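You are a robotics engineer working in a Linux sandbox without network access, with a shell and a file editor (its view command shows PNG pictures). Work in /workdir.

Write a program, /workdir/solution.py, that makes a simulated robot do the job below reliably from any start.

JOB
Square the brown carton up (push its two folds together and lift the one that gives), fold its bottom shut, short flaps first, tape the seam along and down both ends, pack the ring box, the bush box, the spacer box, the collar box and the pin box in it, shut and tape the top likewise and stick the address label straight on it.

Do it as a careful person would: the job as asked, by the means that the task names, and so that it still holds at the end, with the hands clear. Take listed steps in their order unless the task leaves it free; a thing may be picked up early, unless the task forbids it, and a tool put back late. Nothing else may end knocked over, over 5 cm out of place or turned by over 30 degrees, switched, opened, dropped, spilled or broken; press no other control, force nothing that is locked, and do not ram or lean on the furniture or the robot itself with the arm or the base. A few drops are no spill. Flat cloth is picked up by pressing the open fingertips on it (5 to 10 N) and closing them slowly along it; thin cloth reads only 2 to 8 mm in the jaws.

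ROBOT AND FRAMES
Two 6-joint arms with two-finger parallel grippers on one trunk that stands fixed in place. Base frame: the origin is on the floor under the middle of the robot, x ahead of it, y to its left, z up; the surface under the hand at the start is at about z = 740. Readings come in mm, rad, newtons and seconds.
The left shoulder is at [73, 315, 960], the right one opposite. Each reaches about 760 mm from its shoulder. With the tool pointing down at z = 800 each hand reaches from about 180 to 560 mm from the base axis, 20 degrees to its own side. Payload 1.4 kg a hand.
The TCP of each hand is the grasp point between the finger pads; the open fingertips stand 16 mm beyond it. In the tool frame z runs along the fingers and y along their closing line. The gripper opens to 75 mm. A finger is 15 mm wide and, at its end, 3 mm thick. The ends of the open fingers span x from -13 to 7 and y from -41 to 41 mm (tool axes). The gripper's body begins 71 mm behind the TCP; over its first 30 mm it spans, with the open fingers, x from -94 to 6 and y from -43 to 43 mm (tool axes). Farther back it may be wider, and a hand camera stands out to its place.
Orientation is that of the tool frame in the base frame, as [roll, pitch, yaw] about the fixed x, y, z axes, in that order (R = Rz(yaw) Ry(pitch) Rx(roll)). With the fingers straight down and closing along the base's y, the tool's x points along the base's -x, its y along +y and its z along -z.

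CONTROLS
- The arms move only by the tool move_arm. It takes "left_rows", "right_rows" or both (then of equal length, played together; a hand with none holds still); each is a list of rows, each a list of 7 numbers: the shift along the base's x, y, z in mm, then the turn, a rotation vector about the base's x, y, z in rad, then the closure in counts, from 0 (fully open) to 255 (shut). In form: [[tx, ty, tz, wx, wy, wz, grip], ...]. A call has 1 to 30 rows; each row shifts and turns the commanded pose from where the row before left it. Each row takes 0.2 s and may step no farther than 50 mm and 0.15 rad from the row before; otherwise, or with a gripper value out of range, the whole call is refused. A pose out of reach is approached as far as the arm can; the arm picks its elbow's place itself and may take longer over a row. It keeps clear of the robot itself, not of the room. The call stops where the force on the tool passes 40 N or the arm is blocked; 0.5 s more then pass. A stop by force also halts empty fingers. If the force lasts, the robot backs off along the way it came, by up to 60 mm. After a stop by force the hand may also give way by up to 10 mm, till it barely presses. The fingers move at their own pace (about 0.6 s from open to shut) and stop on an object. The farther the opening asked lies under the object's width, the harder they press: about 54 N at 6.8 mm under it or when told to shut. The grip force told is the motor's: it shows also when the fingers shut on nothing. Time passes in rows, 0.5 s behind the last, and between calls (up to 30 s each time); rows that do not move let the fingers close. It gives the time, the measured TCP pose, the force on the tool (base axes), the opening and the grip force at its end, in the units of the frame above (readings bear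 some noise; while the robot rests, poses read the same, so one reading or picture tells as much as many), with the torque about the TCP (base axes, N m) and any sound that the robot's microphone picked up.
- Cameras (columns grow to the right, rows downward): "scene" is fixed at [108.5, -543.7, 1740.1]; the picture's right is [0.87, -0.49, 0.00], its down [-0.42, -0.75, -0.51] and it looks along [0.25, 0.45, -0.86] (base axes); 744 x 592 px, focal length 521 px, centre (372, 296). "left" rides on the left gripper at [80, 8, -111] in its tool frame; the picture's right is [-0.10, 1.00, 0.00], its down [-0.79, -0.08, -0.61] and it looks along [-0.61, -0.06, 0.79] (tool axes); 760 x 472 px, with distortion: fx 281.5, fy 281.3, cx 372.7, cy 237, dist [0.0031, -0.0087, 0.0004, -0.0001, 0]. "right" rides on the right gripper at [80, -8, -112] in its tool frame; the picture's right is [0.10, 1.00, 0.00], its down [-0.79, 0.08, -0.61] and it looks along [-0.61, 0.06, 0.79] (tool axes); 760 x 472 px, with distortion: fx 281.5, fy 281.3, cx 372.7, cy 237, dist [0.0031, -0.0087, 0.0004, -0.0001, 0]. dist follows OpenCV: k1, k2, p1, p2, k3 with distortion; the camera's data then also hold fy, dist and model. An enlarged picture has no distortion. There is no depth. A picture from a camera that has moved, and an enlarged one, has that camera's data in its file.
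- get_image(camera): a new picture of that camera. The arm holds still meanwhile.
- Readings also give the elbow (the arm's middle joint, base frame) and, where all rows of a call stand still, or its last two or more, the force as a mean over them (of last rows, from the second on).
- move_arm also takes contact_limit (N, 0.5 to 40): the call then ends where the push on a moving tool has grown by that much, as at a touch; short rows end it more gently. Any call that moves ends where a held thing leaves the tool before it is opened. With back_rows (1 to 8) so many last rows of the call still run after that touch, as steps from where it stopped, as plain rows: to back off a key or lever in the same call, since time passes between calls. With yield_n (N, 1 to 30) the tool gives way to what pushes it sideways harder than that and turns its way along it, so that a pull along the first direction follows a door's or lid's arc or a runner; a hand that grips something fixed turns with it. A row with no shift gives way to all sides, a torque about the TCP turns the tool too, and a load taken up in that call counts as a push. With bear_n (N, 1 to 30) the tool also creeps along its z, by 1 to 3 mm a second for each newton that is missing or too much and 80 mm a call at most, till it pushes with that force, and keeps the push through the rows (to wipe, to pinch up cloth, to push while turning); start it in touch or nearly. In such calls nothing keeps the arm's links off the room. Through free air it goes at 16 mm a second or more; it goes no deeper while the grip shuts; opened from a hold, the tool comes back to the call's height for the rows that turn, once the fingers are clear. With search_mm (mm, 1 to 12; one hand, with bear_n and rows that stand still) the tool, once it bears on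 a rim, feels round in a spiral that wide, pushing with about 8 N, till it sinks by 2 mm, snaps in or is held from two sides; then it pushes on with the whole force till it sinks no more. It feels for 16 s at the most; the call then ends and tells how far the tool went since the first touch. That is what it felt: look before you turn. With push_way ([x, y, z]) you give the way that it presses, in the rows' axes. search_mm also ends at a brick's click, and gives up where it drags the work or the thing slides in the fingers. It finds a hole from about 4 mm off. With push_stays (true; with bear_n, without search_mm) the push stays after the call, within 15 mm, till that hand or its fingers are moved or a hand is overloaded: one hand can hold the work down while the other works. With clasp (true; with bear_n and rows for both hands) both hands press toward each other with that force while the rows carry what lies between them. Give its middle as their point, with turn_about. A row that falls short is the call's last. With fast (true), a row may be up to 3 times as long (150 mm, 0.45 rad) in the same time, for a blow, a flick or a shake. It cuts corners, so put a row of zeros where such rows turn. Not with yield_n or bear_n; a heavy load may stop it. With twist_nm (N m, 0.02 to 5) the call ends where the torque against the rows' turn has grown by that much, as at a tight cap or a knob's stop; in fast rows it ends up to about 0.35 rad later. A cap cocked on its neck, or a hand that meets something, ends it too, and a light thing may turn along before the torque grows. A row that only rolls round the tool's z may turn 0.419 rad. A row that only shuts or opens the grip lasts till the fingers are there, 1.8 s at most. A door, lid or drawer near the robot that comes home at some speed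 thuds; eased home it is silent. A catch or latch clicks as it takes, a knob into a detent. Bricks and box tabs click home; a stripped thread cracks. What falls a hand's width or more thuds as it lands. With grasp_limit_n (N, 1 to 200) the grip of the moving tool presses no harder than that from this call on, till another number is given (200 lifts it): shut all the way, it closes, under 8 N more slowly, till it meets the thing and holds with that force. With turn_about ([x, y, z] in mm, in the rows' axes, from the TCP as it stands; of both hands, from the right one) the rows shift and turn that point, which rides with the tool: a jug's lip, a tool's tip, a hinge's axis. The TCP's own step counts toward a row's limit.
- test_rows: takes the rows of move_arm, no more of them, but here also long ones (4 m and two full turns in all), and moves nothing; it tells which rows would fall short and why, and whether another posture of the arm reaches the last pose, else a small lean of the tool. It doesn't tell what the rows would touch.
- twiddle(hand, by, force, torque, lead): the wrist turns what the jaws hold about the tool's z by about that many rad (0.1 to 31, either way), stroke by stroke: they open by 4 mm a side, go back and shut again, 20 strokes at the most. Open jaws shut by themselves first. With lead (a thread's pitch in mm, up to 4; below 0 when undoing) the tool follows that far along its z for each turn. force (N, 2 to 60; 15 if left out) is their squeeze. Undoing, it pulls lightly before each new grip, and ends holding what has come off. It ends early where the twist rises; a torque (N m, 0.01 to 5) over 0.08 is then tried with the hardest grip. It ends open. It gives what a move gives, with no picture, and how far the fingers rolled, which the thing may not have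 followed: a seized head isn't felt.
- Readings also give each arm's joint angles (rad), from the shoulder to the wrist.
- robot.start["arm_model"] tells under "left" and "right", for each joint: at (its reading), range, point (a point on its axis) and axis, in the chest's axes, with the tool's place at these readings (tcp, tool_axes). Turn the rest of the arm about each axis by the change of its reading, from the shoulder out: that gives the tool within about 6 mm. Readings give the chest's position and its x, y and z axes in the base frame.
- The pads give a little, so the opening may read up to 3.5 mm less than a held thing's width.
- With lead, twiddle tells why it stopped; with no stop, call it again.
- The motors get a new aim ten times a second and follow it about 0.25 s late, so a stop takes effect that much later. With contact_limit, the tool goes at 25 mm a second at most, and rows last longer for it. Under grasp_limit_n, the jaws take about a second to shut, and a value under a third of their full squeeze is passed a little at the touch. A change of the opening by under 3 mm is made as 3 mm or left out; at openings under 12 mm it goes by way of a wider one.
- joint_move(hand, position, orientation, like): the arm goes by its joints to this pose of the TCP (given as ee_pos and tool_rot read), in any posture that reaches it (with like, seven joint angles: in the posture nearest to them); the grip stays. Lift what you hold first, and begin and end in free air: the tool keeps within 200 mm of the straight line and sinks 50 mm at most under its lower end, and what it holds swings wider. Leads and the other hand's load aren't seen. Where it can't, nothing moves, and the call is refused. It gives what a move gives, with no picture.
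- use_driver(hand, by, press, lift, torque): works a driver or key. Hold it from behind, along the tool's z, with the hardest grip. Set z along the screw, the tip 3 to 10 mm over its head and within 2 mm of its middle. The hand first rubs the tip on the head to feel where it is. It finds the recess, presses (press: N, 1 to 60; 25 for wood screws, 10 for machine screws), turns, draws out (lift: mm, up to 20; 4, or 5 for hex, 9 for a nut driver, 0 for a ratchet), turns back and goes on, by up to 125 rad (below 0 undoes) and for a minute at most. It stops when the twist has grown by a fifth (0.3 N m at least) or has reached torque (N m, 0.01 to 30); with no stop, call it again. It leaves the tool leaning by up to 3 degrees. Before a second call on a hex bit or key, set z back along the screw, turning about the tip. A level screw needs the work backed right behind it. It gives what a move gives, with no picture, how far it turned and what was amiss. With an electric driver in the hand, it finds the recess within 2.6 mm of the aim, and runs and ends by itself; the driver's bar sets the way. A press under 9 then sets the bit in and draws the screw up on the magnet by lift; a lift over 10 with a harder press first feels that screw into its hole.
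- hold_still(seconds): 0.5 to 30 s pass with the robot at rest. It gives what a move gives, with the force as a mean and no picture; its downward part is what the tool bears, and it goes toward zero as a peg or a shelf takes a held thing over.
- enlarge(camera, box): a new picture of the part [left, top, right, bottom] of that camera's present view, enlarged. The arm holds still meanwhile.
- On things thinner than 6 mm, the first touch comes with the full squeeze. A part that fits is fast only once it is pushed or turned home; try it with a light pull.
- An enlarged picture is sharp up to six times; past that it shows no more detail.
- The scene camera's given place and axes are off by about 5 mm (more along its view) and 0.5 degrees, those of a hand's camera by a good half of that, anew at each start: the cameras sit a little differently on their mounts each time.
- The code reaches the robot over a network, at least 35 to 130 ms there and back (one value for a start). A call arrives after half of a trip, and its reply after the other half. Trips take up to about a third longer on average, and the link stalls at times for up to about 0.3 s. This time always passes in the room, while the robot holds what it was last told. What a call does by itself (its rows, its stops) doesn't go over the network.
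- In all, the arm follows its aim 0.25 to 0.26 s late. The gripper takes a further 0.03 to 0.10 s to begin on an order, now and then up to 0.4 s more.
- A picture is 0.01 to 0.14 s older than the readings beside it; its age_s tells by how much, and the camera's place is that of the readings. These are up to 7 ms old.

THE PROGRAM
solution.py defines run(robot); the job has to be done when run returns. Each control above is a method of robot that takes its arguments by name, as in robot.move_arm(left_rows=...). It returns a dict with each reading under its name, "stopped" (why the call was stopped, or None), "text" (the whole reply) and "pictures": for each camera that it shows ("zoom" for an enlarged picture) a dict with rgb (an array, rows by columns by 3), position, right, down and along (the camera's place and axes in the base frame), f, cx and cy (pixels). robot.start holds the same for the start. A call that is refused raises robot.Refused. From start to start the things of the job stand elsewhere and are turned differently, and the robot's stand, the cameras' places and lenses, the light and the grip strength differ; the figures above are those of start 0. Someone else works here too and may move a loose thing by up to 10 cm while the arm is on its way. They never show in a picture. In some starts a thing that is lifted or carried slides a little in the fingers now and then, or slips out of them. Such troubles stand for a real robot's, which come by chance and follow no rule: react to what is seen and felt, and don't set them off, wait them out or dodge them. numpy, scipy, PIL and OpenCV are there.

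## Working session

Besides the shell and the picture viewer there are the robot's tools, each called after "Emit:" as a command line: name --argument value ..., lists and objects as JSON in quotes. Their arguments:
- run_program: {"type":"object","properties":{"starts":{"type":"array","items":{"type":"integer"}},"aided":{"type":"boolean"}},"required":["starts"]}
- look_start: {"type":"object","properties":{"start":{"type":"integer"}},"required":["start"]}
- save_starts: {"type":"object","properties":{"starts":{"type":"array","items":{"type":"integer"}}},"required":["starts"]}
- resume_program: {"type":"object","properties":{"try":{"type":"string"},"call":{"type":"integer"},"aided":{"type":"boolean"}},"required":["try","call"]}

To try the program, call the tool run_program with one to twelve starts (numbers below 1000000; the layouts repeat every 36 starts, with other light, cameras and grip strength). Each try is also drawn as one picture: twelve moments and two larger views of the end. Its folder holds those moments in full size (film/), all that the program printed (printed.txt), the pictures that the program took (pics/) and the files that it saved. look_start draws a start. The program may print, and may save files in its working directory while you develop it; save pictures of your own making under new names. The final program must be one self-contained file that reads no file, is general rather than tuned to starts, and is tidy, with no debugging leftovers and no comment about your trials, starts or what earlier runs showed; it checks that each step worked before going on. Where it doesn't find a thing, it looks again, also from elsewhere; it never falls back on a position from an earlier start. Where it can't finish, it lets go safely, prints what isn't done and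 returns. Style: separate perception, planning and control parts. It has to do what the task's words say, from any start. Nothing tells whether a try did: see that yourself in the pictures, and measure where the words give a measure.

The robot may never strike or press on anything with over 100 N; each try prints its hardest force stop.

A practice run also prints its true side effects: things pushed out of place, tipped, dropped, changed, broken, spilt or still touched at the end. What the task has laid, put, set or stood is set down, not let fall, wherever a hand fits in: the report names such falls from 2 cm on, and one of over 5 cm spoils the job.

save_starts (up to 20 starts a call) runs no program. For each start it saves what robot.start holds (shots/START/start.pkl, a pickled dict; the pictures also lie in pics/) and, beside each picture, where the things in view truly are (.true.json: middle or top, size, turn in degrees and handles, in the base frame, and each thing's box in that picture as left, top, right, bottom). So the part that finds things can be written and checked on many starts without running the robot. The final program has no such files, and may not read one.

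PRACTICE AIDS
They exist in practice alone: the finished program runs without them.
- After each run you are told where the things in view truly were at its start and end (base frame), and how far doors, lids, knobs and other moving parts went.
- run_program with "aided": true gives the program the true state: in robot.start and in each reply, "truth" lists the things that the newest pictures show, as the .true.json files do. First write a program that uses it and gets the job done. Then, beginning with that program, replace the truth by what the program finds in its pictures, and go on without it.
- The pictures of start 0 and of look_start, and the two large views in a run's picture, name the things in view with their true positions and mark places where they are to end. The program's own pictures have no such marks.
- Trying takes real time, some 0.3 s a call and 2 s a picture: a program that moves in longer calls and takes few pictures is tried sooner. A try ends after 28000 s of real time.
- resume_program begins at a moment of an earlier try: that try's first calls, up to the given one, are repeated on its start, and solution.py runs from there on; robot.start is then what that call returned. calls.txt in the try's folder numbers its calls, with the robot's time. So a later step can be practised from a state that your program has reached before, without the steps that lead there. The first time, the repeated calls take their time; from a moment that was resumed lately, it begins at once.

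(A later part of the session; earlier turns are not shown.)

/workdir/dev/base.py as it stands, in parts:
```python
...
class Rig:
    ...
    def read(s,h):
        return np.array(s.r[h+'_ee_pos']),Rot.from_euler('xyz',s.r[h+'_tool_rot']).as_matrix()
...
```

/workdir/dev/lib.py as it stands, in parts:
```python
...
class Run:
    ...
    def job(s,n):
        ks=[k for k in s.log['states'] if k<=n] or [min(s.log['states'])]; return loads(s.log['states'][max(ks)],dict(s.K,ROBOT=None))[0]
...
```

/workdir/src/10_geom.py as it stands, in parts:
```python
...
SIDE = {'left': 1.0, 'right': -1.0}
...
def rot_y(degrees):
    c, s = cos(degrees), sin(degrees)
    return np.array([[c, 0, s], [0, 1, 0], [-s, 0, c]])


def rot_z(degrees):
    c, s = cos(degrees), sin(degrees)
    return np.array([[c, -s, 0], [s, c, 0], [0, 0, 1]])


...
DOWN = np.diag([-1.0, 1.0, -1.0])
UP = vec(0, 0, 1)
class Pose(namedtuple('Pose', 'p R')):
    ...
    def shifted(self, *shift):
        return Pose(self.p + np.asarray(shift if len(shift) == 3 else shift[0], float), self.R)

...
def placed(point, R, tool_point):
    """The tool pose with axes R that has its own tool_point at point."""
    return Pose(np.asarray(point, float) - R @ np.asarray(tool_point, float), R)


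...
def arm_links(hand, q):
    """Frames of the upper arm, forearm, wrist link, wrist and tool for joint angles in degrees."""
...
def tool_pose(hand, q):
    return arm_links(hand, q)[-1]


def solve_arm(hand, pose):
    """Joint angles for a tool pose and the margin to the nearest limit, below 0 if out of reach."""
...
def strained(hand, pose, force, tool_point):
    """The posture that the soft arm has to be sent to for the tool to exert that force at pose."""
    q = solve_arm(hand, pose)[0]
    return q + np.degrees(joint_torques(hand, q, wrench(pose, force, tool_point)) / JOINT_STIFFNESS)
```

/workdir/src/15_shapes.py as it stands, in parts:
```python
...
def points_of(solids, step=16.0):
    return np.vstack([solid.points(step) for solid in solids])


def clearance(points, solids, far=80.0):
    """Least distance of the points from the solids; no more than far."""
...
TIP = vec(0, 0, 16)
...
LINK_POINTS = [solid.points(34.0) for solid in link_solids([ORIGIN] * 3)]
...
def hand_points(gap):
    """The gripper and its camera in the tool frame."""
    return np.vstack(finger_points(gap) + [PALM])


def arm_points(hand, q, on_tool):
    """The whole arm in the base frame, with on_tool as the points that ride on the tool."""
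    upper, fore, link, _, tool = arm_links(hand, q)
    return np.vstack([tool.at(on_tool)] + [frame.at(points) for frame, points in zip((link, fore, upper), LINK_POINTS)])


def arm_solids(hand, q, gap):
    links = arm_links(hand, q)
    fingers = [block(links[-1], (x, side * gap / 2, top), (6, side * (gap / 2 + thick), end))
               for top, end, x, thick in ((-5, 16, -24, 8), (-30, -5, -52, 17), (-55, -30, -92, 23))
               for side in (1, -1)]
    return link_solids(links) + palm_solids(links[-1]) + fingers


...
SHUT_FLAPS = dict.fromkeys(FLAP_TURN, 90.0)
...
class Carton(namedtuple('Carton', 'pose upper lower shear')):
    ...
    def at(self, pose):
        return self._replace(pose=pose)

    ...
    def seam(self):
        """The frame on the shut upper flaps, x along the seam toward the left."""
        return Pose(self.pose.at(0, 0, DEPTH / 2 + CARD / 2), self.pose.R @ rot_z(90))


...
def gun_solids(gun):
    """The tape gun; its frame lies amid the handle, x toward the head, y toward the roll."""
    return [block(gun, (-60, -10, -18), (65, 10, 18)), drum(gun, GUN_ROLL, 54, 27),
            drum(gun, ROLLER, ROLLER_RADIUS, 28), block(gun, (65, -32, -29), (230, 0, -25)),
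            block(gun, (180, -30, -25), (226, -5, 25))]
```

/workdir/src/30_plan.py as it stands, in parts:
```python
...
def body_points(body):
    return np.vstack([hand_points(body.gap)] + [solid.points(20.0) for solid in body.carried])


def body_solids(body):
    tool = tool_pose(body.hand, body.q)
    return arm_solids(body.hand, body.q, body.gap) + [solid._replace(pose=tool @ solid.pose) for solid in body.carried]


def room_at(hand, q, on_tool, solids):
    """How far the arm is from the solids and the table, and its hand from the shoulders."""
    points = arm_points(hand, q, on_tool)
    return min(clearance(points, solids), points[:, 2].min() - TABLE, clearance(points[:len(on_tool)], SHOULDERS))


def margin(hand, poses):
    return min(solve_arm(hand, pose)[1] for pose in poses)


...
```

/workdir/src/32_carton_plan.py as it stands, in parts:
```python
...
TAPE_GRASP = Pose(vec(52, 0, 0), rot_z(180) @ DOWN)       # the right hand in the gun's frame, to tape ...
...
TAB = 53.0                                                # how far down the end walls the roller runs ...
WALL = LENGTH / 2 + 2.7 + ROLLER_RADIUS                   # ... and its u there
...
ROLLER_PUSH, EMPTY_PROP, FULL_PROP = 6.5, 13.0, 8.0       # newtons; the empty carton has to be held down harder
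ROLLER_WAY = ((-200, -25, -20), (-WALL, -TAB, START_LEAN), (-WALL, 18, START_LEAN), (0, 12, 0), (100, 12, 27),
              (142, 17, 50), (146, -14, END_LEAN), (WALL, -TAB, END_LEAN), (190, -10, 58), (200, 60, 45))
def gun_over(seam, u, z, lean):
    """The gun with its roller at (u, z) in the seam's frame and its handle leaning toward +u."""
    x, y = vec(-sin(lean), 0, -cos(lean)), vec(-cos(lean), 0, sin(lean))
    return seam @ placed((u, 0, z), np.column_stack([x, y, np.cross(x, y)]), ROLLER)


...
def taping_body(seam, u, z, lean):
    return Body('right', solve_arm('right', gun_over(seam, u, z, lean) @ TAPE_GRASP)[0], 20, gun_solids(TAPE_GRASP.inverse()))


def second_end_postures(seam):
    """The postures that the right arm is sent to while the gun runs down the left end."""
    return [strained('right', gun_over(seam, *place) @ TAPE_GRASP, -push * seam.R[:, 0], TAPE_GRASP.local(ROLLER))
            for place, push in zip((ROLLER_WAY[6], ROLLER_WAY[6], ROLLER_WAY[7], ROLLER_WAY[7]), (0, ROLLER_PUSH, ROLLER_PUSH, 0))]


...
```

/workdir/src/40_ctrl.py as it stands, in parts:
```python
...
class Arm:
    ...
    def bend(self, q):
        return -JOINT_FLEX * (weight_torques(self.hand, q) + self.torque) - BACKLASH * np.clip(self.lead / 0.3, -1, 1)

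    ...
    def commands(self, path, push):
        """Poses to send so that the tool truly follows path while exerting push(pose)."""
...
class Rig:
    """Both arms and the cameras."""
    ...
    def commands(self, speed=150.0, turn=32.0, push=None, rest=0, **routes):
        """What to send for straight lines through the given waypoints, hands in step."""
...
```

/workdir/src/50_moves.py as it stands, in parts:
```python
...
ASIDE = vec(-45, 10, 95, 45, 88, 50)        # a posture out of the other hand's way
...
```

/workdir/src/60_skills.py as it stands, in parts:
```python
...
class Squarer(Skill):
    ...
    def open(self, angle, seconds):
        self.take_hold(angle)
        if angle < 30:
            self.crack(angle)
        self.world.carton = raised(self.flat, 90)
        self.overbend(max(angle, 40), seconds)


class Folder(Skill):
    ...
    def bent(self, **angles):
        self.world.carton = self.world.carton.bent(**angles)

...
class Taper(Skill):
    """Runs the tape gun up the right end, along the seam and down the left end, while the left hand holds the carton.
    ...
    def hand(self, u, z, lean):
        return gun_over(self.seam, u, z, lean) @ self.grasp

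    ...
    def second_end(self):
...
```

```bash
cd /workdir; sed -n 98,135p src/15_shapes.py; cat > /tmp/a.py <<'E'
exec(open('dev/lib.py').read())
from types import SimpleNamespace as NS
LOG=[]
def send(s,commands,**o):
    for h,c in commands.items():
        a=s[h]; a.sent=c[-1]; q,m=solve_arm(h,a.aim); a.read=q-a.fault[:6]-a.bend(q)
    return True
Rig.send=send; Rig.allows=lambda *a,**k: True; Rig.home=lambda s,h: None
_r=Taper.roll
def roll(s,*a,**k):
    _r(s,*a,**k)
    if s.prop: LOG.append({h:solve_arm(h,s.rig[h].sent)[0] for h in SIDE})
Taper.roll=roll
def pairs(Q):
    up,fo,li,_,tool=arm_links('left',Q['left']); parts={'tool':tool.at(hand_points(10)),'link':li.at(LINK_POINTS[0]),'fore':fo.at(LINK_POINTS[1]),'upper':up.at(LINK_POINTS[2])}
    S=arm_solids('right',Q['right'],20)
    return sorted((round(clearance(p,[s])),k,i) for k,p in parts.items() for i,s in enumerate(S))[:4]
for name,p in (('097_start105',298),('097_start105',685),('097_start105',780),('094_start63',660),('094_start59',967),('097_start100',309),('097_start87',360),('094_start41',287)):
    R=Run(name); j=R.job(p); LOG.clear(); t=Taper(j.eyes,EMPTY_PROP if j.world.carton.seam.p[2]>900 else FULL_PROP,-2)
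    for h in SIDE: j.rig[h].homed=True
    j.rig['right'].aim=t.hand(100,4,27); j.rig['left'].aim=tool_pose('left',ASIDE)
    t.second_end(); print(name,p,j.rig['left'].fault[:6],j.rig['right'].fault[:6])
    for i in (0,1,3): print('   ',pairs(LOG[i]))
E
python3 /tmp/a.py; sed -n '/^ 685/,/^ 700/p;/^ 780/,/^ 797/p' runs/097_start105/trace.txt | cut -c1-130
```

```text
            far = min(far, float(solid.distance(points).min()))
    return far


ORIGIN = Pose(np.zeros(3), np.eye(3))
STAND = [block(ORIGIN, (-70, -430, 792), (170, 430, 852)), drum(ORIGIN, (-20, 0, 1200), 45, 400)]
SHOULDERS = [drum(ORIGIN, (60, 300 * side, 1000), 68, 150) for side in SIDE.values()]
TIP = vec(0, 0, 16)
FINGER_SECTIONS = ((16, -9, 3), (8, -17, 5.5), (0, -25, 8), (-10, -35, 11), (-20, -45, 15),
                   (-30, -57, 19), (-40, -75, 23), (-52, -97, 23))        # z, least x, thickness
FINGER = np.vstack([shell((x, 0, z), (6, t, z), 14.0) for z, x, t in FINGER_SECTIONS])


def palm_solids(tool):
    return [block(tool, (-97, -43, -82), (5, 43, -55)), block(tool, (0, -8, -126), (66, 8, -112)),
            block(tool, (66, -20, -132), (98, 20, -102)), drum(tool, (-44, 0, -140), 32, 58)]


def link_solids(links):
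    upper, fore, link = links[:3]
    return [block(link, (WRIST - 36, -30, 25), (WRIST + 36, 30, 95)), block(fore, (0, -32, 25), (275, 32, 95)),
            block(upper, (-32, -36, -30), (32, 36, 295))]


PALM = points_of(palm_solids(ORIGIN), 20.0)
LINK_POINTS = [solid.points(34.0) for solid in link_solids([ORIGIN] * 3)]


def finger_points(gap):
    finger = FINGER + (0, gap / 2, 0)
    return [finger, finger * (1, -1, 1)]


def hand_points(gap):
    """The gripper and its camera in the tool frame."""
    return np.vstack(finger_points(gap) + [PALM])


097_start105 298 [ 0.8  0.3 -0.3  1.3 -1.  -0.2] [-1.1 -0.   0.8  2.8 -0.6  1.3]
    [(12, 'fore', 3), (18, 'fore', 12), (19, 'fore', 10), (26, 'upper', 3)]
    [(10, 'fore', 3), (14, 'fore', 12), (16, 'fore', 10), (24, 'fore', 8)]
    [(7, 'fore', 3), (13, 'fore', 12), (15, 'fore', 10), (19, 'fore', 8)]
 685  1200s   ! heard: rip, rip, rip, rip
 685  1200s    roll (100, 4.0, 27) (0.5, -6.5) [102.8  -0.2   7.6]
 685  1200s > second_end
 686  1205s    roll (146, -14, 62.0)  [145.6   0.2 -15.7]
 688  1211s   test left hand would fall short: row 3, 4 (row 3: the arm would meet the other arm; short by 15.0 mm and 0.035 rad; 
right hand would fall short: row 4 (row
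 689  1211s   test left hand would fall short: row 3, 4 (row 3: the arm would meet the other arm; short by 15.0 mm and 0.035 rad; 
right hand would fall short: row 4 (row
 690  1211s   test left hand would fall short: row 3, 4 (row 3: the arm would meet the other arm; short by 11.0 mm and 0.035 rad; 
 691  1211s   test left hand would fall short: row 3 (row 3: the arm would meet the other arm; short by 32.0 mm and 0.087 rad; no 
 692  1211s   test left hand would fall short: row 3 (row 3: the arm would meet the other arm; short by 23.0 mm and 0.052 rad; ano
right hand would fall short: row 3 (row 3:
 693  1211s   test left hand would fall short: row 3 (row 3: the arm would meet the other arm; short by 14.0 mm and 0.035 rad; ano
right hand would fall short: row 3 (row 3:
 694  1211s   test every row is in reach
 695  1212s   !! stopped stopped in row 4 (left hand): the arm was blocked (arm near the other arm); the commanded pose is now the
 695  1212s PRINT tape the bottom: stopped in row 4 (left hand): the arm was blocked (arm near the other arm); the commanded pose 
 695  1212s > recover
 699  1218s > put right lean 0 gap 54 [ 390. -360.  769.]/-80
 700  1232s   ! heard: snap
 780  1378s   ! heard: rip, rip, rip, rip
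 780  1378s    roll (100, 4.0, 27) (0.5, -6.5) [105.1  -1.6   8. ]
 780  1378s > second_end
 781  1384s    roll (146, -14, 62.0)  [148.8  -0.3 -14.8]
 785  1393s   test left hand would fall short: row 3 (row 3: the arm would meet the other arm; short by 20.0 mm and 0.052 rad; ano
 786  1393s   test left hand would fall short: row 3 (row 3: the arm would meet the other arm; short by 20.0 mm and 0.052 rad; ano
 787  1393s   test left hand would fall short: row 3 (row 3: the arm would meet the other arm; short by 13.0 mm and 0.035 rad; ano
 788  1393s   test every row is in reach
 789  1395s    roll (138, -14, 62.0)  [141.   -1.9 -11.5]
 790  1395s   test every row is in reach
 791  1396s    roll (134.7, -14, 62.0) [-2.3  0. ] [125.9   4.1 -17. ]
 792  1396s   test right hand would fall short: row 2 (row 2: the arm would meet the other arm; short by 18.0 mm and 0.035 rad; no
 793  1396s   test right hand would fall short: row 2 (row 2: the arm would meet the other arm; short by 17.0 mm and 0.035 rad; no
 794  1396s   test right hand would fall short: row 2 (row 2: the arm would meet the other arm; short by 16.0 mm and 0.035 rad; no
 795  1396s   test right hand would fall short: row 2 (row 2: the arm would meet the other arm; short by 15.0 mm and 0.035 rad; no
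 796  1396s   test right hand would fall short: row 2 (row 2: the arm would meet the other arm; short by 15.0 mm and 0.035 rad; no
 797  1396s   test right hand would fall short: row 2 (row 2: the arm would meet the other arm; short by 6.0 mm and 0.017 rad; no Traceback (most recent call last):
  File "/tmp/a.py", line 22, in <module>
    t.second_end(); print(name,p,j.rig['left'].fault[:6],j.rig['right'].fault[:6])
    ~~~~~~~~~~~~^^
  File "/workdir/src/60_skills.py", line 406, in second_end
    raise Trouble('the tape snapped on the way')
Trouble: the tape snapped on the way
```

```bash
cd /workdir; cat /tmp/m1.txt | cut -c1-420; sed -i "s/    t.second_end(); print/    j.rig.heard=''; t.second_end(); print/" /tmp/a.py; python3 /tmp/a.py
```

```text
20 1 moves 867 cpu 35 [10, 3, 3, 4, 3, 1, 1, 1, 1, 1, 1, 5, 1, 1, 0] ['put l [382. 396.]', 'put r [ 466. -494.]', 'draw right lean 38 [650. -14.]->[ 619. -130.]', 'put r [ 298. -382.]', 'draw left lean 25 [641. 170.]->[620. 149.]', 'put l [326. 494.]', 'packR', 'packR']
31 1 moves 853 cpu 32 [6, 3, 3, 4, 3, 1, 1, 1, 1, 1, 1, 4, 1, 1, 0] ['put l [382. 354.]', 'put r [ 494. -466.]', 'draw left lean 38 [705. 170.]->[550. 211.]', 'draw left lean 25 [632. 190.]->[550. 212.]', 'put l [354. 452.]', 'put l [494. 312.]', 'packR']
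14 1 moves 826 cpu 34 [4, 6, 3, 4, 3, 1, 1, 1, 1, 1, 1, 4, 1, 1, 0] ['put l [354. 340.]', 'draw left lean 38 [705. 174.]->[621. 259.]', 'draw left lean 25 [659. 207.]->[611. 235.]', 'put l [354. 522.]', 'packR']
18 1 moves 822 cpu 33 [5, 3, 3, 4, 3, 1, 1, 1, 1, 1, 1, 4, 1, 3, 0] ['put l [326. 494.]', 'put l [480. 382.]', 'draw left lean 25 [650. 204.]->[611. 165.]', 'draw left lean 25 [645. 208.]->[624. 186.]', 'packR']
33 1 moves 811 cpu 32 [4, 3, 3, 5, 3, 1, 1, 1, 1, 1, 1, 4, 1, 3, 0] ['put l [410. 410.]', 'put l [494. 410.]', 'draw left lean 10 [612. 423.]->[559. 437.]', "REACH left -6.9 in ['mock', 'attempt', 'fold_bottom', 'crease_longs', 'move']", 'packR']
7 1 moves 808 cpu 38 [13, 3, 3, 4, 3, 1, 1, 1, 1, 1, 1, 4, 1, 1, 0] ['put l [312. 522.]', 'put l [466. 326.]', 'put l [326. 340.]', 'packR']
097_start105 298 [ 0.8  0.3 -0.3  1.3 -1.  -0.2] [-1.1 -0.   0.8  2.8 -0.6  1.3]
    [(12, 'fore', 3), (18, 'fore', 12), (19, 'fore', 10), (26, 'upper', 3)]
    [(10, 'fore', 3), (14, 'fore', 12), (16, 'fore', 10), (24, 'fore', 8)]
    [(7, 'fore', 3), (13, 'fore', 12), (15, 'fore', 10), (19, 'fore', 8)]
097_start105 685 [ 0.8  0.3 -0.3  1.3 -1.  -0.2] [-1.1 -0.   0.8  2.8 -0.6  1.3]
    [(3, 'fore', 3), (7, 'fore', 12), (8, 'upper', 3), (11, 'fore', 10)]
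    [(2, 'fore', 3), (8, 'fore', 12), (9, 'fore', 10), (15, 'fore', 8)]
    [(3, 'fore', 3), (9, 'fore', 12), (10, 'fore', 10), (14, 'fore', 8)]
097_start105 780 [ 0.8  0.3 -0.3  1.3 -1.  -0.2] [-1.1 -0.   0.8  2.8 -0.6  1.3]
    [(7, 'fore', 3), (15, 'fore', 12), (17, 'fore', 10), (23, 'fore', 6)]
    [(8, 'fore', 3), (12, 'fore', 12), (13, 'fore', 10), (21, 'fore', 6)]
    [(4, 'fore', 3), (10, 'fore', 12), (11, 'fore', 10), (18, 'fore', 8)]
094_start63 660 [-1.1  0.1  0.4 -1.8 -0.2  1.1] [ 1.1 -0.1  0.3 -4.7 -0.3  0.2]
    [(7, 'upper', 0), (57, 'fore', 3), (60, 'fore', 12), (62, 'fore', 10)]
    [(13, 'upper', 0), (50, 'fore', 3), (50, 'fore', 12), (51, 'fore', 10)]
    [(28, 'upper', 0), (30, 'tool', 10), (32, 'tool', 5), (33, 'tool', 12)]
094_start59 967 [ 1.2 -0.3  0.2  0.2  1.4  1.4] [ 0.3  0.2 -0.3  2.7  2.1 -4.1]
    [(25, 'upper', 0), (53, 'fore', 10), (54, 'fore', 3), (54, 'fore', 12)]
    [(28, 'upper', 0), (44, 'fore', 10), (46, 'fore', 3), (49, 'fore', 12)]
    [(26, 'upper', 0), (32, 'fore', 10), (33, 'tool', 10), (35, 'fore', 8)]
097_start100 309 [ 1.3  0.3 -0.1 -1.3 -0.9  0.3] [-1.4  0.3  0.4  1.5 -0.3 -1.7]
    [(28, 'fore', 3), (36, 'fore', 12), (37, 'upper', 3), (38, 'fore', 10)]
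    [(23, 'fore', 3), (31, 'fore', 12), (33, 'fore', 10), (39, 'fore', 8)]
    [(22, 'fore', 3), (24, 'fore', 12), (25, 'fore', 10), (32, 'fore', 8)]
097_start87 360 [ 1.4 -0.2 -0.2  0.9 -1.2 -0.2] [-1.6 -0.2  0.4  4.8  0.3 -1.9]
    [(15, 'upper', 12), (21, 'upper', 11), (22, 'upper', 3), (33, 'fore', 12)]
    [(29, 'upper', 12), (32, 'fore', 12), (32, 'upper', 3), (34, 'fore', 10)]
    [(31, 'fore', 10), (35, 'fore', 12), (38, 'fore', 8), (40, 'fore', 3)]
094_start41 287 [-1.7 -0.2  0.4  5.  -0.7 -1.1] [ 1.7  0.  -0.5  2.   0.1  2.6]
    [(29, 'fore', 12), (32, 'fore', 3), (33, 'fore', 10), (36, 'upper', 3)]
    [(26, 'fore', 12), (30, 'fore', 10), (31, 'fore', 3), (36, 'fore', 8)]
    [(27, 'fore', 10), (27, 'fore', 12), (32, 'fore', 8), (33, 'fore', 3)]
```

```bash
cd /workdir; cat > /tmp/b.py <<'E'
exec(open('dev/lib.py').read())
def survey(name,p,force=None):
    R=Run(name); j=R.job(p); seam=j.world.carton.seam; force=force or (EMPTY_PROP if seam.p[2]>900 else FULL_PROP)
    F={h:j.rig[h].fault[:6] for h in SIDE}; on=hand_points(10)
    solids=[s for place in ROLLER_WAY[6:8] for s in body_solids(taping_body(seam,*place))]
    sent=[s for q in second_end_postures(seam) for s in arm_solids('right',q-F['right'],20)]
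    out=[]
    for u,w,yaw,spin,lean in product((-30,20,70),(-60,-30,0,30),(-130,-110,-95,-75,-55,-20),(-45,45),(20,35,45,55)):
        pose=placed(seam.at(u,w,0),rot_z(yaw)@rot_y(-lean)@DOWN@rot_z(spin),TIP)
        m=margin('left',[pose,pose.shifted(0,0,25)])
        if m<2: continue
        real=clearance(arm_points('left',solve_arm('left',pose)[0],on),solids)
        if real<8: continue
        c=clearance(arm_points('left',strained('left',pose,-force*UP,TIP)-F['left'],on),sent)
        out.append((round(c),round(real),round(m),u,w,yaw,spin,lean))
    print(name,p,j.world.carton.place,len(out))
    for w in (-60,-30,0,30): print('   ',sorted([o for o in out if o[4]==w],reverse=True)[:3])
survey('097_start105',298); survey('097_start105',685); survey('097_start87',360); survey('097_start100',309); survey('094_start63',660)
E
python3 /tmp/b.py
```

```text
097_start105 298 [ 478.8 -142.4   34.1] 28
    [(10, 19, 35, 20, -60, -55, 45, 45), (8, 21, 34, 20, -60, -20, -45, 45), (3, 26, 26, 20, -60, -75, 45, 45)]
    [(17, 19, 39, 20, -30, -55, 45, 45), (14, 21, 37, 20, -30, -20, -45, 45), (9, 15, 18, 70, -30, -95, -45, 55)]
    [(21, 23, 39, 20, 0, -20, -45, 45), (16, 16, 37, 20, 0, -75, 45, 45), (8, 9, 30, 20, 0, -95, 45, 55)]
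    [(25, 16, 42, 20, 30, -75, 45, 45), (13, 15, 40, 20, 30, -20, -45, 45), (4, 18, 39, 20, 30, -55, -45, 45)]
097_start105 685 [ 488.8 -144.6   33.4] 16
    [(5, 16, 28, 20, -60, -55, 45, 45), (3, 18, 27, 20, -60, -20, -45, 45), (-1, 20, 19, 20, -60, -75, 45, 45)]
    [(15, 16, 33, 20, -30, -55, 45, 45), (13, 18, 31, 20, -30, -20, -45, 45), (3, 13, 26, 20, -30, -75, 45, 45)]
    [(18, 18, 34, 20, 0, -20, -45, 45), (12, 13, 32, 20, 0, -75, 45, 45)]
    [(19, 14, 36, 20, 30, -75, 45, 45), (2, 15, 34, 20, 30, -55, -45, 45), (-3, 19, 18, 20, 30, -95, 45, 45)]
097_start87 360 [ 465.4 -117.3   39.4] 67
    [(33, 11, 46, 20, -60, -75, 45, 55), (32, 8, 39, 70, -60, -75, 45, 35), (27, 19, 54, 20, -60, -55, 45, 45)]
    [(33, 15, 35, 70, -30, -95, -45, 55), (28, 17, 57, 20, -30, -55, 45, 45), (26, 18, 55, 20, -30, -20, -45, 45)]
    [(29, 12, 59, 20, 0, -55, 45, 45), (26, 16, 49, 20, 0, -75, 45, 45), (19, 18, 52, 20, 0, -20, -45, 45)]
    [(29, 16, 52, 20, 30, -75, 45, 45), (19, 27, 49, 20, 30, -20, -45, 45), (9, 16, 54, 20, 30, -55, -45, 45)]
097_start100 309 [463.8 -93.3  39.5] 72
    [(35, 8, 47, 70, -60, -75, -45, 55), (32, 12, 44, 20, -60, -75, 45, 55), (30, 9, 37, 70, -60, -75, 45, 35)]
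    [(31, 17, 63, 20, -30, -55, 45, 45), (23, 18, 57, 20, -30, -20, -45, 45), (22, 21, 44, 20, -30, -75, 45, 45)]
    [(35, 12, 66, 20, 0, -55, 45, 45), (27, 17, 47, 20, 0, -75, 45, 45), (18, 17, 26, 20, 0, -95, 45, 55)]
    [(32, 17, 50, 20, 30, -75, 45, 45), (13, 19, 54, -30, 30, -20, -45, 55), (10, 13, 53, -30, 30, -75, 45, 55)]
094_start63 660 [432.2 -87.2  27.1] 56
    [(28, 22, 36, 70, -60, -95, -45, 55), (20, 20, 42, 70, -60, -95, -45, 45), (15, 27, 19, 20, -60, -95, 45, 55)]
    [(13, 13, 23, 20, -30, -95, 45, 55), (11, 10, 25, 70, -30, -110, -45, 45), (9, 17, 45, 20, -30, -75, 45, 45)]
    [(13, 14, 53, 20, 0, -20, -45, 45), (9, 16, 25, 20, 0, -95, 45, 45), (8, 16, 48, 20, 0, -75, 45, 45)]
    [(15, 20, 49, 20, 30, -20, -45, 45), (14, 10, 50, 20, 30, -75, 45, 35), (12, 9, 26, 70, 30, -95, 45, 20)]
```

```bash
cd /workdir; cat > /tmp/b.py <<'E'
exec(open('dev/lib.py').read())
W0=ROLLER_WAY
def survey(name,p,leans=(56,62,68,74)):
    global ROLLER_WAY
    R=Run(name); j=R.job(p); seam=j.world.carton.seam; force=(EMPTY_PROP if seam.p[2]>900 else FULL_PROP)
    F={h:j.rig[h].fault[:6] for h in SIDE}; on=hand_points(10); opts=[]
    for u,w,yaw,spin,lean in product((-5,20,45,70),(-45,-20,0,20),(-95,-75,-55,-38,-20,0),(-45,0,45),(35,45,55)):
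        pose=placed(seam.at(u,w,0),rot_z(yaw)@rot_y(-lean)@DOWN@rot_z(spin),TIP)
        m=margin('left',[pose,pose.shifted(0,0,25)])
        if m>6: opts.append(((u,w,yaw,spin,lean),arm_points('left',solve_arm('left',pose)[0],on),arm_points('left',strained('left',pose,-force*UP,TIP)-F['left'],on)))
    print(name,p,j.world.carton.place)
    for L in leans:
        ROLLER_WAY=W0[:6]+((146,-14,L),(WALL,-TAB,L))+W0[8:]
        B=[taping_body(seam,*place) for place in ROLLER_WAY[6:8]]
        solids=[s for b in B for s in body_solids(b)]
        sent=[s for q in second_end_postures(seam) for s in arm_solids('right',q-F['right'],20)]
        out=[]
        for key,a,b in opts:
            real=clearance(a,solids)
            if real>8: c=clearance(b,sent); out.append((round(min(c,real+10)),round(c),round(real),key))
        mr=margin('right',[gun_over(seam,*pl)@TAPE_GRASP for pl in ROLLER_WAY[6:8]])
        rr=min(room_at('right',b.q,body_points(b),j.world.solids('carton')) for b in B)
        gun=min(clearance(points_of(gun_solids(gun_over(seam,*pl))[:2]),j.world.carton.bent(**SHUT_FLAPS).solids()) for pl in ROLLER_WAY[6:8])
        print('   lean',L,'margin %.0f room %.0f gun %.0f'%(mr,rr,gun),sorted(out,reverse=True)[:2])
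survey('097_start105',298); survey('097_start105',685); survey('097_start87',360); survey('097_start100',309); survey('094_start63',660)
E
OMP_NUM_THREADS=1 python3 /tmp/b.py; cat /tmp/m1.txt | tail -6 | cut -c1-420
```

```text
097_start105 298 [ 478.8 -142.4   34.1]
   lean 56 margin 28 room 71 gun 33 [(18, 18, 12, (70, -45, -95, 0, 55)), (9, 9, 13, (20, -45, -75, 0, 55))]
   lean 62 margin 24 room 69 gun 37 [(22, 22, 16, (20, 20, -75, 45, 45)), (21, 21, 23, (20, 0, -20, -45, 45))]
   lean 68 margin 20 room 67 gun 42 [(29, 29, 19, (45, -45, -75, 0, 55)), (26, 28, 16, (45, -45, -75, 45, 45))]
   lean 74 margin 16 room 66 gun 48 [(33, 47, 23, (45, 20, -75, 45, 45)), (33, 41, 23, (45, 0, -75, 45, 45))]
097_start105 685 [ 488.8 -144.6   33.4]
   lean 56 margin 29 room 71 gun 33 [(8, 8, 11, (70, -45, -95, 0, 55)), (-1, -1, 9, (20, -45, -75, 0, 55))]
   lean 62 margin 26 room 69 gun 37 [(19, 19, 13, (20, 20, -75, 45, 45)), (18, 18, 18, (20, 0, -20, -45, 45))]
   lean 68 margin 22 room 67 gun 42 [(24, 24, 18, (45, -45, -75, 0, 55)), (23, 24, 13, (45, -45, -75, 45, 45))]
   lean 74 margin 18 room 66 gun 47 [(32, 39, 22, (45, -45, -55, 45, 45)), (30, 48, 20, (45, 20, -75, 45, 45))]
097_start87 360 [ 465.4 -117.3   39.4]
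   lean 56 margin 28 room 71 gun 33 [(27, 35, 17, (70, -45, -95, 0, 55)), (26, 27, 16, (70, -45, -95, 0, 45))]
   lean 62 margin 24 room 62 gun 37 [(32, 32, 23, (70, -45, -95, 0, 55)), (27, 29, 17, (70, -20, -95, -45, 55))]
   lean 68 margin 19 room 53 gun 42 [(31, 37, 21, (45, -45, -75, 0, 55)), (30, 37, 20, (45, -45, -75, 45, 45))]
   lean 74 margin 15 room 46 gun 48 [(37, 41, 27, (45, -20, -75, 0, 55)), (37, 38, 27, (45, -45, -75, 45, 45))]
097_start100 309 [463.8 -93.3  39.5]
   lean 56 margin 29 room 66 gun 33 [(25, 25, 17, (70, -45, -95, 0, 55)), (23, 23, 16, (20, -45, -75, 45, 45))]
   lean 62 margin 25 room 56 gun 37 [(28, 28, 18, (20, -45, -20, -45, 45)), (27, 32, 17, (20, -20, -55, 45, 45))]
   lean 68 margin 22 room 48 gun 42 [(32, 33, 22, (45, -45, -75, 0, 55)), (30, 33, 20, (45, -45, -75, 45, 45))]
   lean 74 margin 18 room 42 gun 48 [(33, 39, 23, (45, 20, -75, 45, 45)), (33, 36, 23, (45, 0, -75, 45, 45))]
094_start63 660 [432.2 -87.2  27.1]
   lean 56 margin 25 room 40 gun 33 [(25, 25, 18, (45, -45, -95, 0, 55)), (23, 29, 13, (70, -45, -95, -45, 55))]
   lean 62 margin 24 room 40 gun 37 [(21, 26, 11, (70, -45, -95, 0, 55)), (20, 20, 13, (70, -45, -95, -45, 55))]
   lean 68 margin 23 room 26 gun 42 [(20, 20, 18, (45, 20, -20, -45, 35)), (20, 20, 16, (70, -45, -95, 0, 55))]
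   lean 74 margin 21 room 6 gun 47 [(21, 21, 13, (70, 0, -75, 45, 35)), (21, 21, 12, (70, -45, 0, -45, 45))]
20 2 moves 839 cpu 32 [5, 3, 3, 4, 3, 1, 1, 1, 1, 1, 1, 5, 1, 1, 0] ['put l [382. 396.]', 'put r [ 466. -494.]', 'put l [326. 494.]', 'draw left lean 25 [641. 170.]->[620. 149.]', 'put l [466. 326.]', 'packR']
31 2 moves 844 cpu 30 [5, 3, 3, 4, 3, 1, 1, 1, 1, 1, 1, 4, 1, 1, 0] ['put l [382. 354.]', 'put r [ 494. -466.]', 'draw left lean 38 [705. 170.]->[550. 211.]', 'put l [354. 452.]', 'put l [494. 312.]', 'packR']
14 2 moves 808 cpu 31 [6, 3, 3, 4, 3, 1, 1, 1, 1, 1, 1, 4, 1, 1, 0] ['put l [354. 340.]', 'draw left lean 25 [632. 208.]->[611. 229.]', 'put l [354. 522.]', 'packR']
18 2 moves 811 cpu 32 [5, 3, 3, 4, 3, 1, 1, 1, 1, 1, 1, 4, 1, 1, 0] ['put l [326. 494.]', 'put l [480. 382.]', 'draw left lean 25 [650. 204.]->[611. 165.]', 'draw left lean 25 [659. 208.]->[611. 180.]', 'packR']
33 2 moves 815 cpu 32 [4, 3, 3, 4, 3, 1, 1, 1, 1, 1, 1, 4, 1, 3, 0] ['put l [410. 410.]', 'put l [494. 410.]', 'draw left lean 10 [612. 423.]->[559. 437.]', "REACH right -3.1 in ['mock', 'attempt', 'square_up', 'drag', 'move']", "REACH right -2.7 in ['mock', 'attempt', 'square_up', 'drag', 'move']", "REACH left -1.6 in ['mock', 'attempt', 'fold_bottom', 'crease_longs', 'move']", 'packR']
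7 2 moves 806 cpu 39 [13, 3, 3, 4, 3, 1, 2, 1, 1, 1, 1, 4, 1, 1, 0] ['put l [312. 522.]', 'put l [466. 326.]', 'put l [326. 340.]', 'packR']
```

```bash
cd /workdir; python3 dev/tp.py 097 | cut -c1-330; cat dev/tp.py
```

```text
start100 bottom 274 T91 (-132 1 -55) R (-135 1 -55) (-135 0 -55) R (-133 2 -22) (-136 4 -17) || (-105 0 20) R (-102 2 4) (-103 1 4) (-104 1 3) R,R (-45 -3 6) R,R,R,R (100 -0 8) || R (148 1 -15) (141 -0 -14) (130 3 -16) (132 2 -14) R (131 2 -15) R (130 4 -51) (139 3 -54) SNAP (203 -0 57) => ok
start100 top 601 => tape the top: the tape gun has shifted in the fingers
start100 top 640 T90 (-136 -2 -57) R (-133 -1 -58) (-134 -1 -55) SNAP,R (-133 -1 -20) (-136 2 -20) || (-106 -2 19) R (-104 -7 13) (-105 -7 13) (-104 -7 13) R,R (-47 -10 13) R,SNAP,R,R (106 -8 13) || (148 1 -18) (141 -1 -17) (137 0 -18) (134 1 -18) R (136 1 -18) R (134 2 -53) (141 4 -55) SNAP (204 -0 55) => tape the top: the tape
start100 top 731 T90 R (-135 0 -54) (-135 -0 -55) (-135 -1 -55) R (-132 2 -23) (-137 3 -19) || (-106 -2 19) R (-103 -1 8) (-103 -1 8) (-104 -1 7) R,R (-45 -5 7) R,R,R,R,R (102 -2 7) || (147 2 -17) (140 1 -16) (131 2 -15) (135 2 -16) R (135 2 -16) R,SNAP,R (133 1 -55) (137 4 -53) SNAP (201 1 55) => ok
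start103 bottom 256 T90 (-134 -1 -52) R (-135 -1 -54) (-133 -2 -54) R (-133 1 -20) (-138 -0 -13) || (-107 -0 21) R (-104 -1 7) (-104 -1 7) (-105 -2 7) R (-47 -5 8) R,R,R,R,R (100 -3 10) || (146 -1 -17) (142 -4 -14) (132 -0 -14) (133 -0 -14) R (127 0 -14) R (125 5 -54) (136 6 -56) SNAP (204 -2 58) => ok
start105 bottom 261 T91 (-131 1 -59) (-134 0 -59) (-134 0 -59) R (-133 -1 -25) (-136 2 -23) || (-106 -2 16) R (-103 -2 6) (-104 -2 7) (-104 -3 6) R (-48 -5 7) R R,R,R (100 -4 9) || R (147 -1 -18) (138 -1 -18) => tape the bottom: out of reach
start105 bottom 355 T91 (-132 2 -57) (-134 0 -57) (-135 -0 -57) (-134 2 -25) (-136 2 -18) (-144 2 -20) <-8> (-146 1 -53) (-136 1 -58) (-135 0 -59) (-134 0 -59) (-133 1 -25) (-136 2 -18) (-145 1 -19) <16> (-145 -0 -53) (-135 1 -56) (-134 0 -56) (-134 -0 -56) R (-132 2 -24) (-137 2 -19) || (-103 -0 17) SNAP,R (-102 -2 9) (-103 -2 
start105 bottom 468 T91 (-132 0 -56) (-134 0 -56) (-134 -0 -56) R (-134 0 -22) (-136 2 -17) || (-103 0 18) SNAP,R (-102 -1 8) (-103 -1 8) (-103 -1 8) R,R (-47 -4 8) SNAP (-199 1 34) => tape the bottom: the tape does not take
start105 bottom 539 T91 (-131 1 -56) (-134 1 -56) (-133 -0 -57) R (-133 2 -23) (-136 2 -19) || (-103 -0 17) SNAP,R (-104 -3 10) (-104 -3 9) (-104 -2 9) (-47 -4 10) SNAP (-199 0 34) => tape the bottom: the tape does not take
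start105 bottom 611 T91 (-131 2 -57) (-136 1 -57) (-134 1 -58) (-132 1 -21) (-137 3 -20) (-145 3 -20) <-8> (-147 2 -53) (-136 0 -56) (-135 1 -57) (-134 1 -57) (-134 1 -23) (-136 2 -15) (-146 2 -22) <16> (-147 0 -53) (-135 0 -55) (-136 0 -55) (-134 1 -56) R (-132 2 -23) (-137 3 -19) || (-104 0 19) (-104 -0 9) (-104 0 7) (-104 -0 
start105 bottom 745 T91 (-131 2 -54) (-135 0 -56) (-135 0 -55) R (-134 1 -22) (-136 2 -17) || (-103 -0 19) R (-103 -1 9) (-104 -1 8) (-104 -0 8) R,R (-45 -4 9) R,R,R,R (105 -2 8) || (149 -0 -15) (141 -2 -12) (126 4 -17) => tape the bottom: stopped in row 3 (left hand): the arm
start77 bottom 269 T90 (-131 1 -57) (-135 -0 -57) (-132 -1 -57) R (-132 1 -22) (-137 2 -19) || (-106 1 13) R (-104 -2 11) (-105 -2 10) (-105 -2 10) R,R (-50 -6 10) R,R,R,R (100 -5 11) || (146 1 -17) (140 0 -18) (133 2 -17) R (133 0 -18) (131 2 -19) R (129 4 -56) (138 2 -58) SNAP (201 0 56) => ok
start77 top 578 T91 (-135 4 -58) R (-134 3 -57) (-134 2 -57) SNAP,R (-133 3 -22) (-135 3 -19) || (-106 1 16) R (-105 -2 10) (-106 -2 10) (-106 -3 10) R,R (-48 -5 10) R,R,R,R (102 -2 9) || (145 3 -17) (140 0 -18) (135 2 -18) R (134 2 -18) (134 1 -18) R (134 0 -53) (137 3 -55) SNAP (200 2 56) => ok
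start87 bottom 324 T90 (-133 -0 -55) (-134 -1 -57) (-132 -2 -56) R (-133 1 -24) (-137 2 -17) || (-105 -1 15) R (-105 -4 14) (-105 -4 12) (-106 -4 12) R,R (-49 -6 12) R,R,R,R (100 -6 12) || (147 -1 -16) (140 -0 -16) (132 1 -16) (133 1 -16) R (129 3 -17) R (127 5 -54) (139 4 -56) SNAP (203 0 56) => ok
start87 top 633 => tape the top: stopped in row 30 (right hand): the arm 
start87 top 670 T90 (-132 3 -58) R (-134 2 -58) (-134 2 -57) SNAP,R (-132 2 -21) (-137 1 -18) || (-106 -1 18) R (-104 -3 10) (-104 -3 10) (-105 -3 10) R (-47 -6 11) R,R,R,R (100 -5 11) || (145 1 -16) (137 1 -17) R (130 2 -16) (134 2 -17) (134 2 -16) R (135 0 -51) (138 4 -53) SNAP (201 1 57) => ok
start92 bottom 331 T90 (-133 -0 -56) (-136 -1 -55) (-132 0 -54) R (-132 0 -20) (-136 2 -20) || (-103 -2 20) R (-103 -2 9) (-104 -2 9) (-104 -2 9) R,R (-46 -5 9) R,R,R,R (102 -4 11) || (148 -1 -14) (141 -1 -14) (132 1 -14) (132 0 -13) R (130 1 -14) R (128 4 -52) (140 4 -56) SNAP (202 -1 58) => ok
start96 bottom 267 T91 (-131 0 -56) (-134 -0 -56) (-134 -0 -56) R (-133 2 -24) (-136 2 -18) || (-103 -1 18) R (-103 -3 11) (-102 -3 10) (-103 -3 10) R,R (-47 -7 12) R,R,R,R (101 -6 12) || (148 -0 -16) (141 -1 -16) (133 2 -17) (130 2 -17) R (130 3 -18) R (129 5 -56) (138 4 -56) SNAP (203 -1 56) => ok
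start96 top 593 T90 (-135 -0 -56) R (-135 -1 -56) (-134 -1 -56) SNAP,R (-132 -0 -22) (-136 1 -20) || (-105 -1 17) R (-105 -6 13) (-106 -6 13) (-106 -6 13) R,R (-50 -10 14) R,R,SNAP (102 -12 16) || R (146 -2 -18) (138 -2 -15) (136 -1 -17) (134 -1 -17) R (135 -1 -17) R (134 2 -52) (138 1 -54) SNAP (201 -1 57) => tape the top: the 
start96 top 684 T90 (-135 0 -56) R (-134 -2 -56) (-135 -2 -56) SNAP,R (-134 0 -23) (-136 2 -19) || (-106 0 16) R (-104 -2 10) (-105 -3 10) (-105 -2 9) R,R (-49 -9 10) R,R,R,R (99 -9 12) || (145 -1 -18) (138 -1 -17) (134 -1 -18) (133 -1 -18) R (135 -0 -19) R (134 1 -52) SNAP,R (137 0 -52) SNAP (200 -1 55) => ok
start97 bottom 297 T90 (-137 -1 -55) (-135 1 -57) (-134 1 -57) R (-134 2 -22) (-136 4 -17) || (-104 1 18) R (-104 -3 12) (-105 -3 12) (-105 -3 12) R,R (-52 -7 13) R,R,R,R (101 -6 14) || (148 -0 -17) (140 0 -16) (134 0 -16) R (135 0 -16) (130 1 -16) R (127 4 -55) (139 6 -59) SNAP (201 0 57) => ok
start97 top 630 T90 (-136 -2 -53) R (-134 -2 -53) (-133 -2 -54) SNAP,R (-134 2 -21) (-136 -0 -13) || (-106 -2 22) (-103 -2 10) R (-103 -2 10) (-104 -3 10) R,R (-45 -6 10) R,R,R,R (105 -3 10) || (149 -0 -14) (142 -1 -15) (134 -0 -15) R (135 0 -15) (134 -0 -14) R (132 2 -49) (141 4 -52) SNAP (202 0 58) => ok
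import glob,re,sys
# tp.py RUNPREFIX : one line for each pass of the tape gun
for d in sorted(glob.glob('/workdir/runs/%s*'%sys.argv[1])):
    L=open(d+'/trace.txt').read().split('\n'); out=None; step=''
    for l in L:
        m=re.sub(r'^ *\d+ +\d+s +','',l)
        if m.startswith('== '): step=m.split()[-1]
        if '> first_end' in m: out=[d.split('_')[-1],step,l.split()[0]]
        if out is None: continue
        if 'heard' in m: out.append(m.split('heard:')[1].replace(' ','').replace('rip','R').replace('snap','SNAP'))
        elif m.startswith('roll'): out.append('(%.0f %.0f %.0f)'%tuple(float(x) for x in m.split('[')[-1].rstrip(']').split()))
        elif m.startswith(('> round','> second')): out.append('||')
        elif m.startswith('> step'): out.append('<%s>'%m.split()[2])
        elif m.startswith('hold'): out.append('T'+m.split()[-1])
        elif m.startswith('PRINT') or m.startswith('> put'): print(' '.join(out),'=>',m[6:60] if m[0]=='P' else 'ok'); out=None
```

```bash
cd /workdir; for r in 092 093 094 095 096; do python3 dev/tp.py $r 2>/dev/null; done | python3 -c "
import sys,re
for l in sys.stdin:
    p=l.split('||')
    if len(p)<3: continue
    h=p[0].split(); sh=' '.join(re.findall(r'<-?\d+>',p[0]+p[1])); m=p[1].strip(); i=[x.start() for x in re.finditer(r'\(',m)]
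    print(h[0][5:],h[1][0],h[2],sh,m[i[-3]:],'<<' if 'SNAP' in m[i[-3]:] else '')
" | cut -c1-120; python3 - <<'E'
exec(open('/workdir/dev/lib.py').read())
for name,a,b in (('097_start96',612,632),('097_start100',659,680)):
    R=Run(name)
    for l in open(R.dir+'/trace.txt'):
        if ' carton [' in l and a-45<int(l.split()[0])<b+30: print(l[:200].rstrip())
E
```

```text
41 b 259  (-100 -1 12) R (-47 -4 12) R,R,R,R (102 -1 11) 
41 b 336  (-103 -2 10) R (-50 -6 10) R,R,R,R (99 -2 8) 
41 b 409  (-102 -3 10) R,R (-47 -4 10) R,R,R,R (100 -2 8) 
41 b 483  (-101 -4 12) R,R (-46 -5 11) R,R,R,R (100 -3 10) 
41 b 557  (-101 -3 10) R (-47 -6 10) R,R,R,R (103 -3 8) 
41 b 632  (-102 -2 12) R,R (-47 -6 11) R,R,R,R (101 -4 10) 
45 b 273  (-99 -1 6) R (-44 -2 6) R,R,R,R (104 -1 6) 
45 t 612  (-97 -2 6) R (-42 -4 7) R,R,R,R (102 -4 7) 
50 b 321  (-101 -1 12) R,R (-51 -6 12) R,R,R,R (98 -5 13) 
50 t 683  (-100 -4 10) R (-47 -6 9) R,R,R,R (104 -4 9) 
50 t 765  (-101 -3 10) R (-48 -4 10) R,R,R,R (101 -5 9) 
50 t 847  (-104 -3 9) R,R (-47 -4 9) R,R,R,R (101 -4 8) 
52 b 284  (-100 1 6) R (-46 -2 7) R,R,R,R (101 -4 10) 
52 t 639  (-99 -3 8) R (-42 -3 8) R,R,R,R (103 -3 9) 
58 b 260  (-103 -2 9) R (-49 -4 9) R,R,R,R (99 -1 9) 
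58 t 610  (-105 -5 9) R,R (-49 -8 8) R,R,R,R (99 -4 8) 
58 t 692  (-105 -6 11) R,R (-49 -9 11) R,R,R,R,R (99 -7 9) 
58 t 773  (-105 -5 9) R,R (-49 -9 9) R,R,R,R (99 -6 9) 
58 t 854  (-104 -5 10) R (-50 -10 10) R,R,R,R (99 -7 10) 
58 t 934  (-106 -6 12) R,R (-50 -10 11) R,R,R,R (99 -7 9) 
58 t 1014  (-104 -5 10) R (-48 -7 9) R,R,R,R (100 -6 7) 
59 b 276  (-101 -2 9) R (-46 -4 11) R,R,R,R (102 -4 10) 
59 t 704  (-101 -4 12) R (-43 -5 12) R,R,R,R (104 -6 11) 
59 t 779  (-100 -4 11) R (-44 -5 11) R,R,R,R (103 -4 11) 
59 t 856  (-100 -2 10) R (-43 -5 11) R,R,R,R (104 -2 10) 
59 t 936  (-100 -4 12) R (-42 -4 12) R,R,R,R (104 -3 10) 
59 t 1028  (-99 -3 10) R,R (-41 -4 11) R,R,R,R (106 -3 10) 
63 b 293  (-100 -0 4) R (-45 -2 4) R,R,R,R (100 -3 6) 
63 t 629  (-98 0 4) R,R (-40 -0 4) R,R,R,R (101 -2 6) 
66 b 276  (-101 -1 8) R (-49 -5 9) R,R,R,R (98 -4 10) 
66 b 415 <-8> (-101 -1 8) R (-45 -4 7) R,R,R,R (102 -2 8) 
66 t 817  (-101 -2 5) R,R (-44 -1 6) R,R,R,R (99 -3 8) 
66 t 942  (-103 -3 6) R,R (-47 -5 8) R,R,R,R (97 -3 7) 
59 t 600  (-106 -4 11) R,R (-47 -8 12) R,R,R,R (103 -5 10) 
 570  1013s carton [434.1 -93.4  36.1] z 792 up 1.00 shear 2.1 l=98 r=92 n=50 f=46 fit 0.94 moved [-21.5 -15.2  -6.2] err [0.7 0.2 0.4] | bb=90 bt=53 ft=47 lt=89 rt=92 bw=92 lw=88 rw=88 0.2s
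 660  1184s carton [432.9 -94.1  35.7] z 794 up 1.00 shear 2.6 l=99 r=86 n=89 f=89 fit 0.95 moved [-1.2 -0.7 -0.4] err [-0.4 -0.5  1.8] | bb=90 rb=90 bt=90 ft=90 lt=90 rt=92 bw=92 lw=88 rw=88 0.6s
 619  1140s carton [434.3 -96.4  34.9] z 792 up 1.00 shear 3.2 l=91 r=90 n=53 f=50 fit 0.94 moved [-0.3  0.2  0.2] err [ 0.3 -1.2 -0.1] | lb=90 bt=53 ft=52 lt=89 rt=91 bw=92 lw=88 rw=88 0.5s
```

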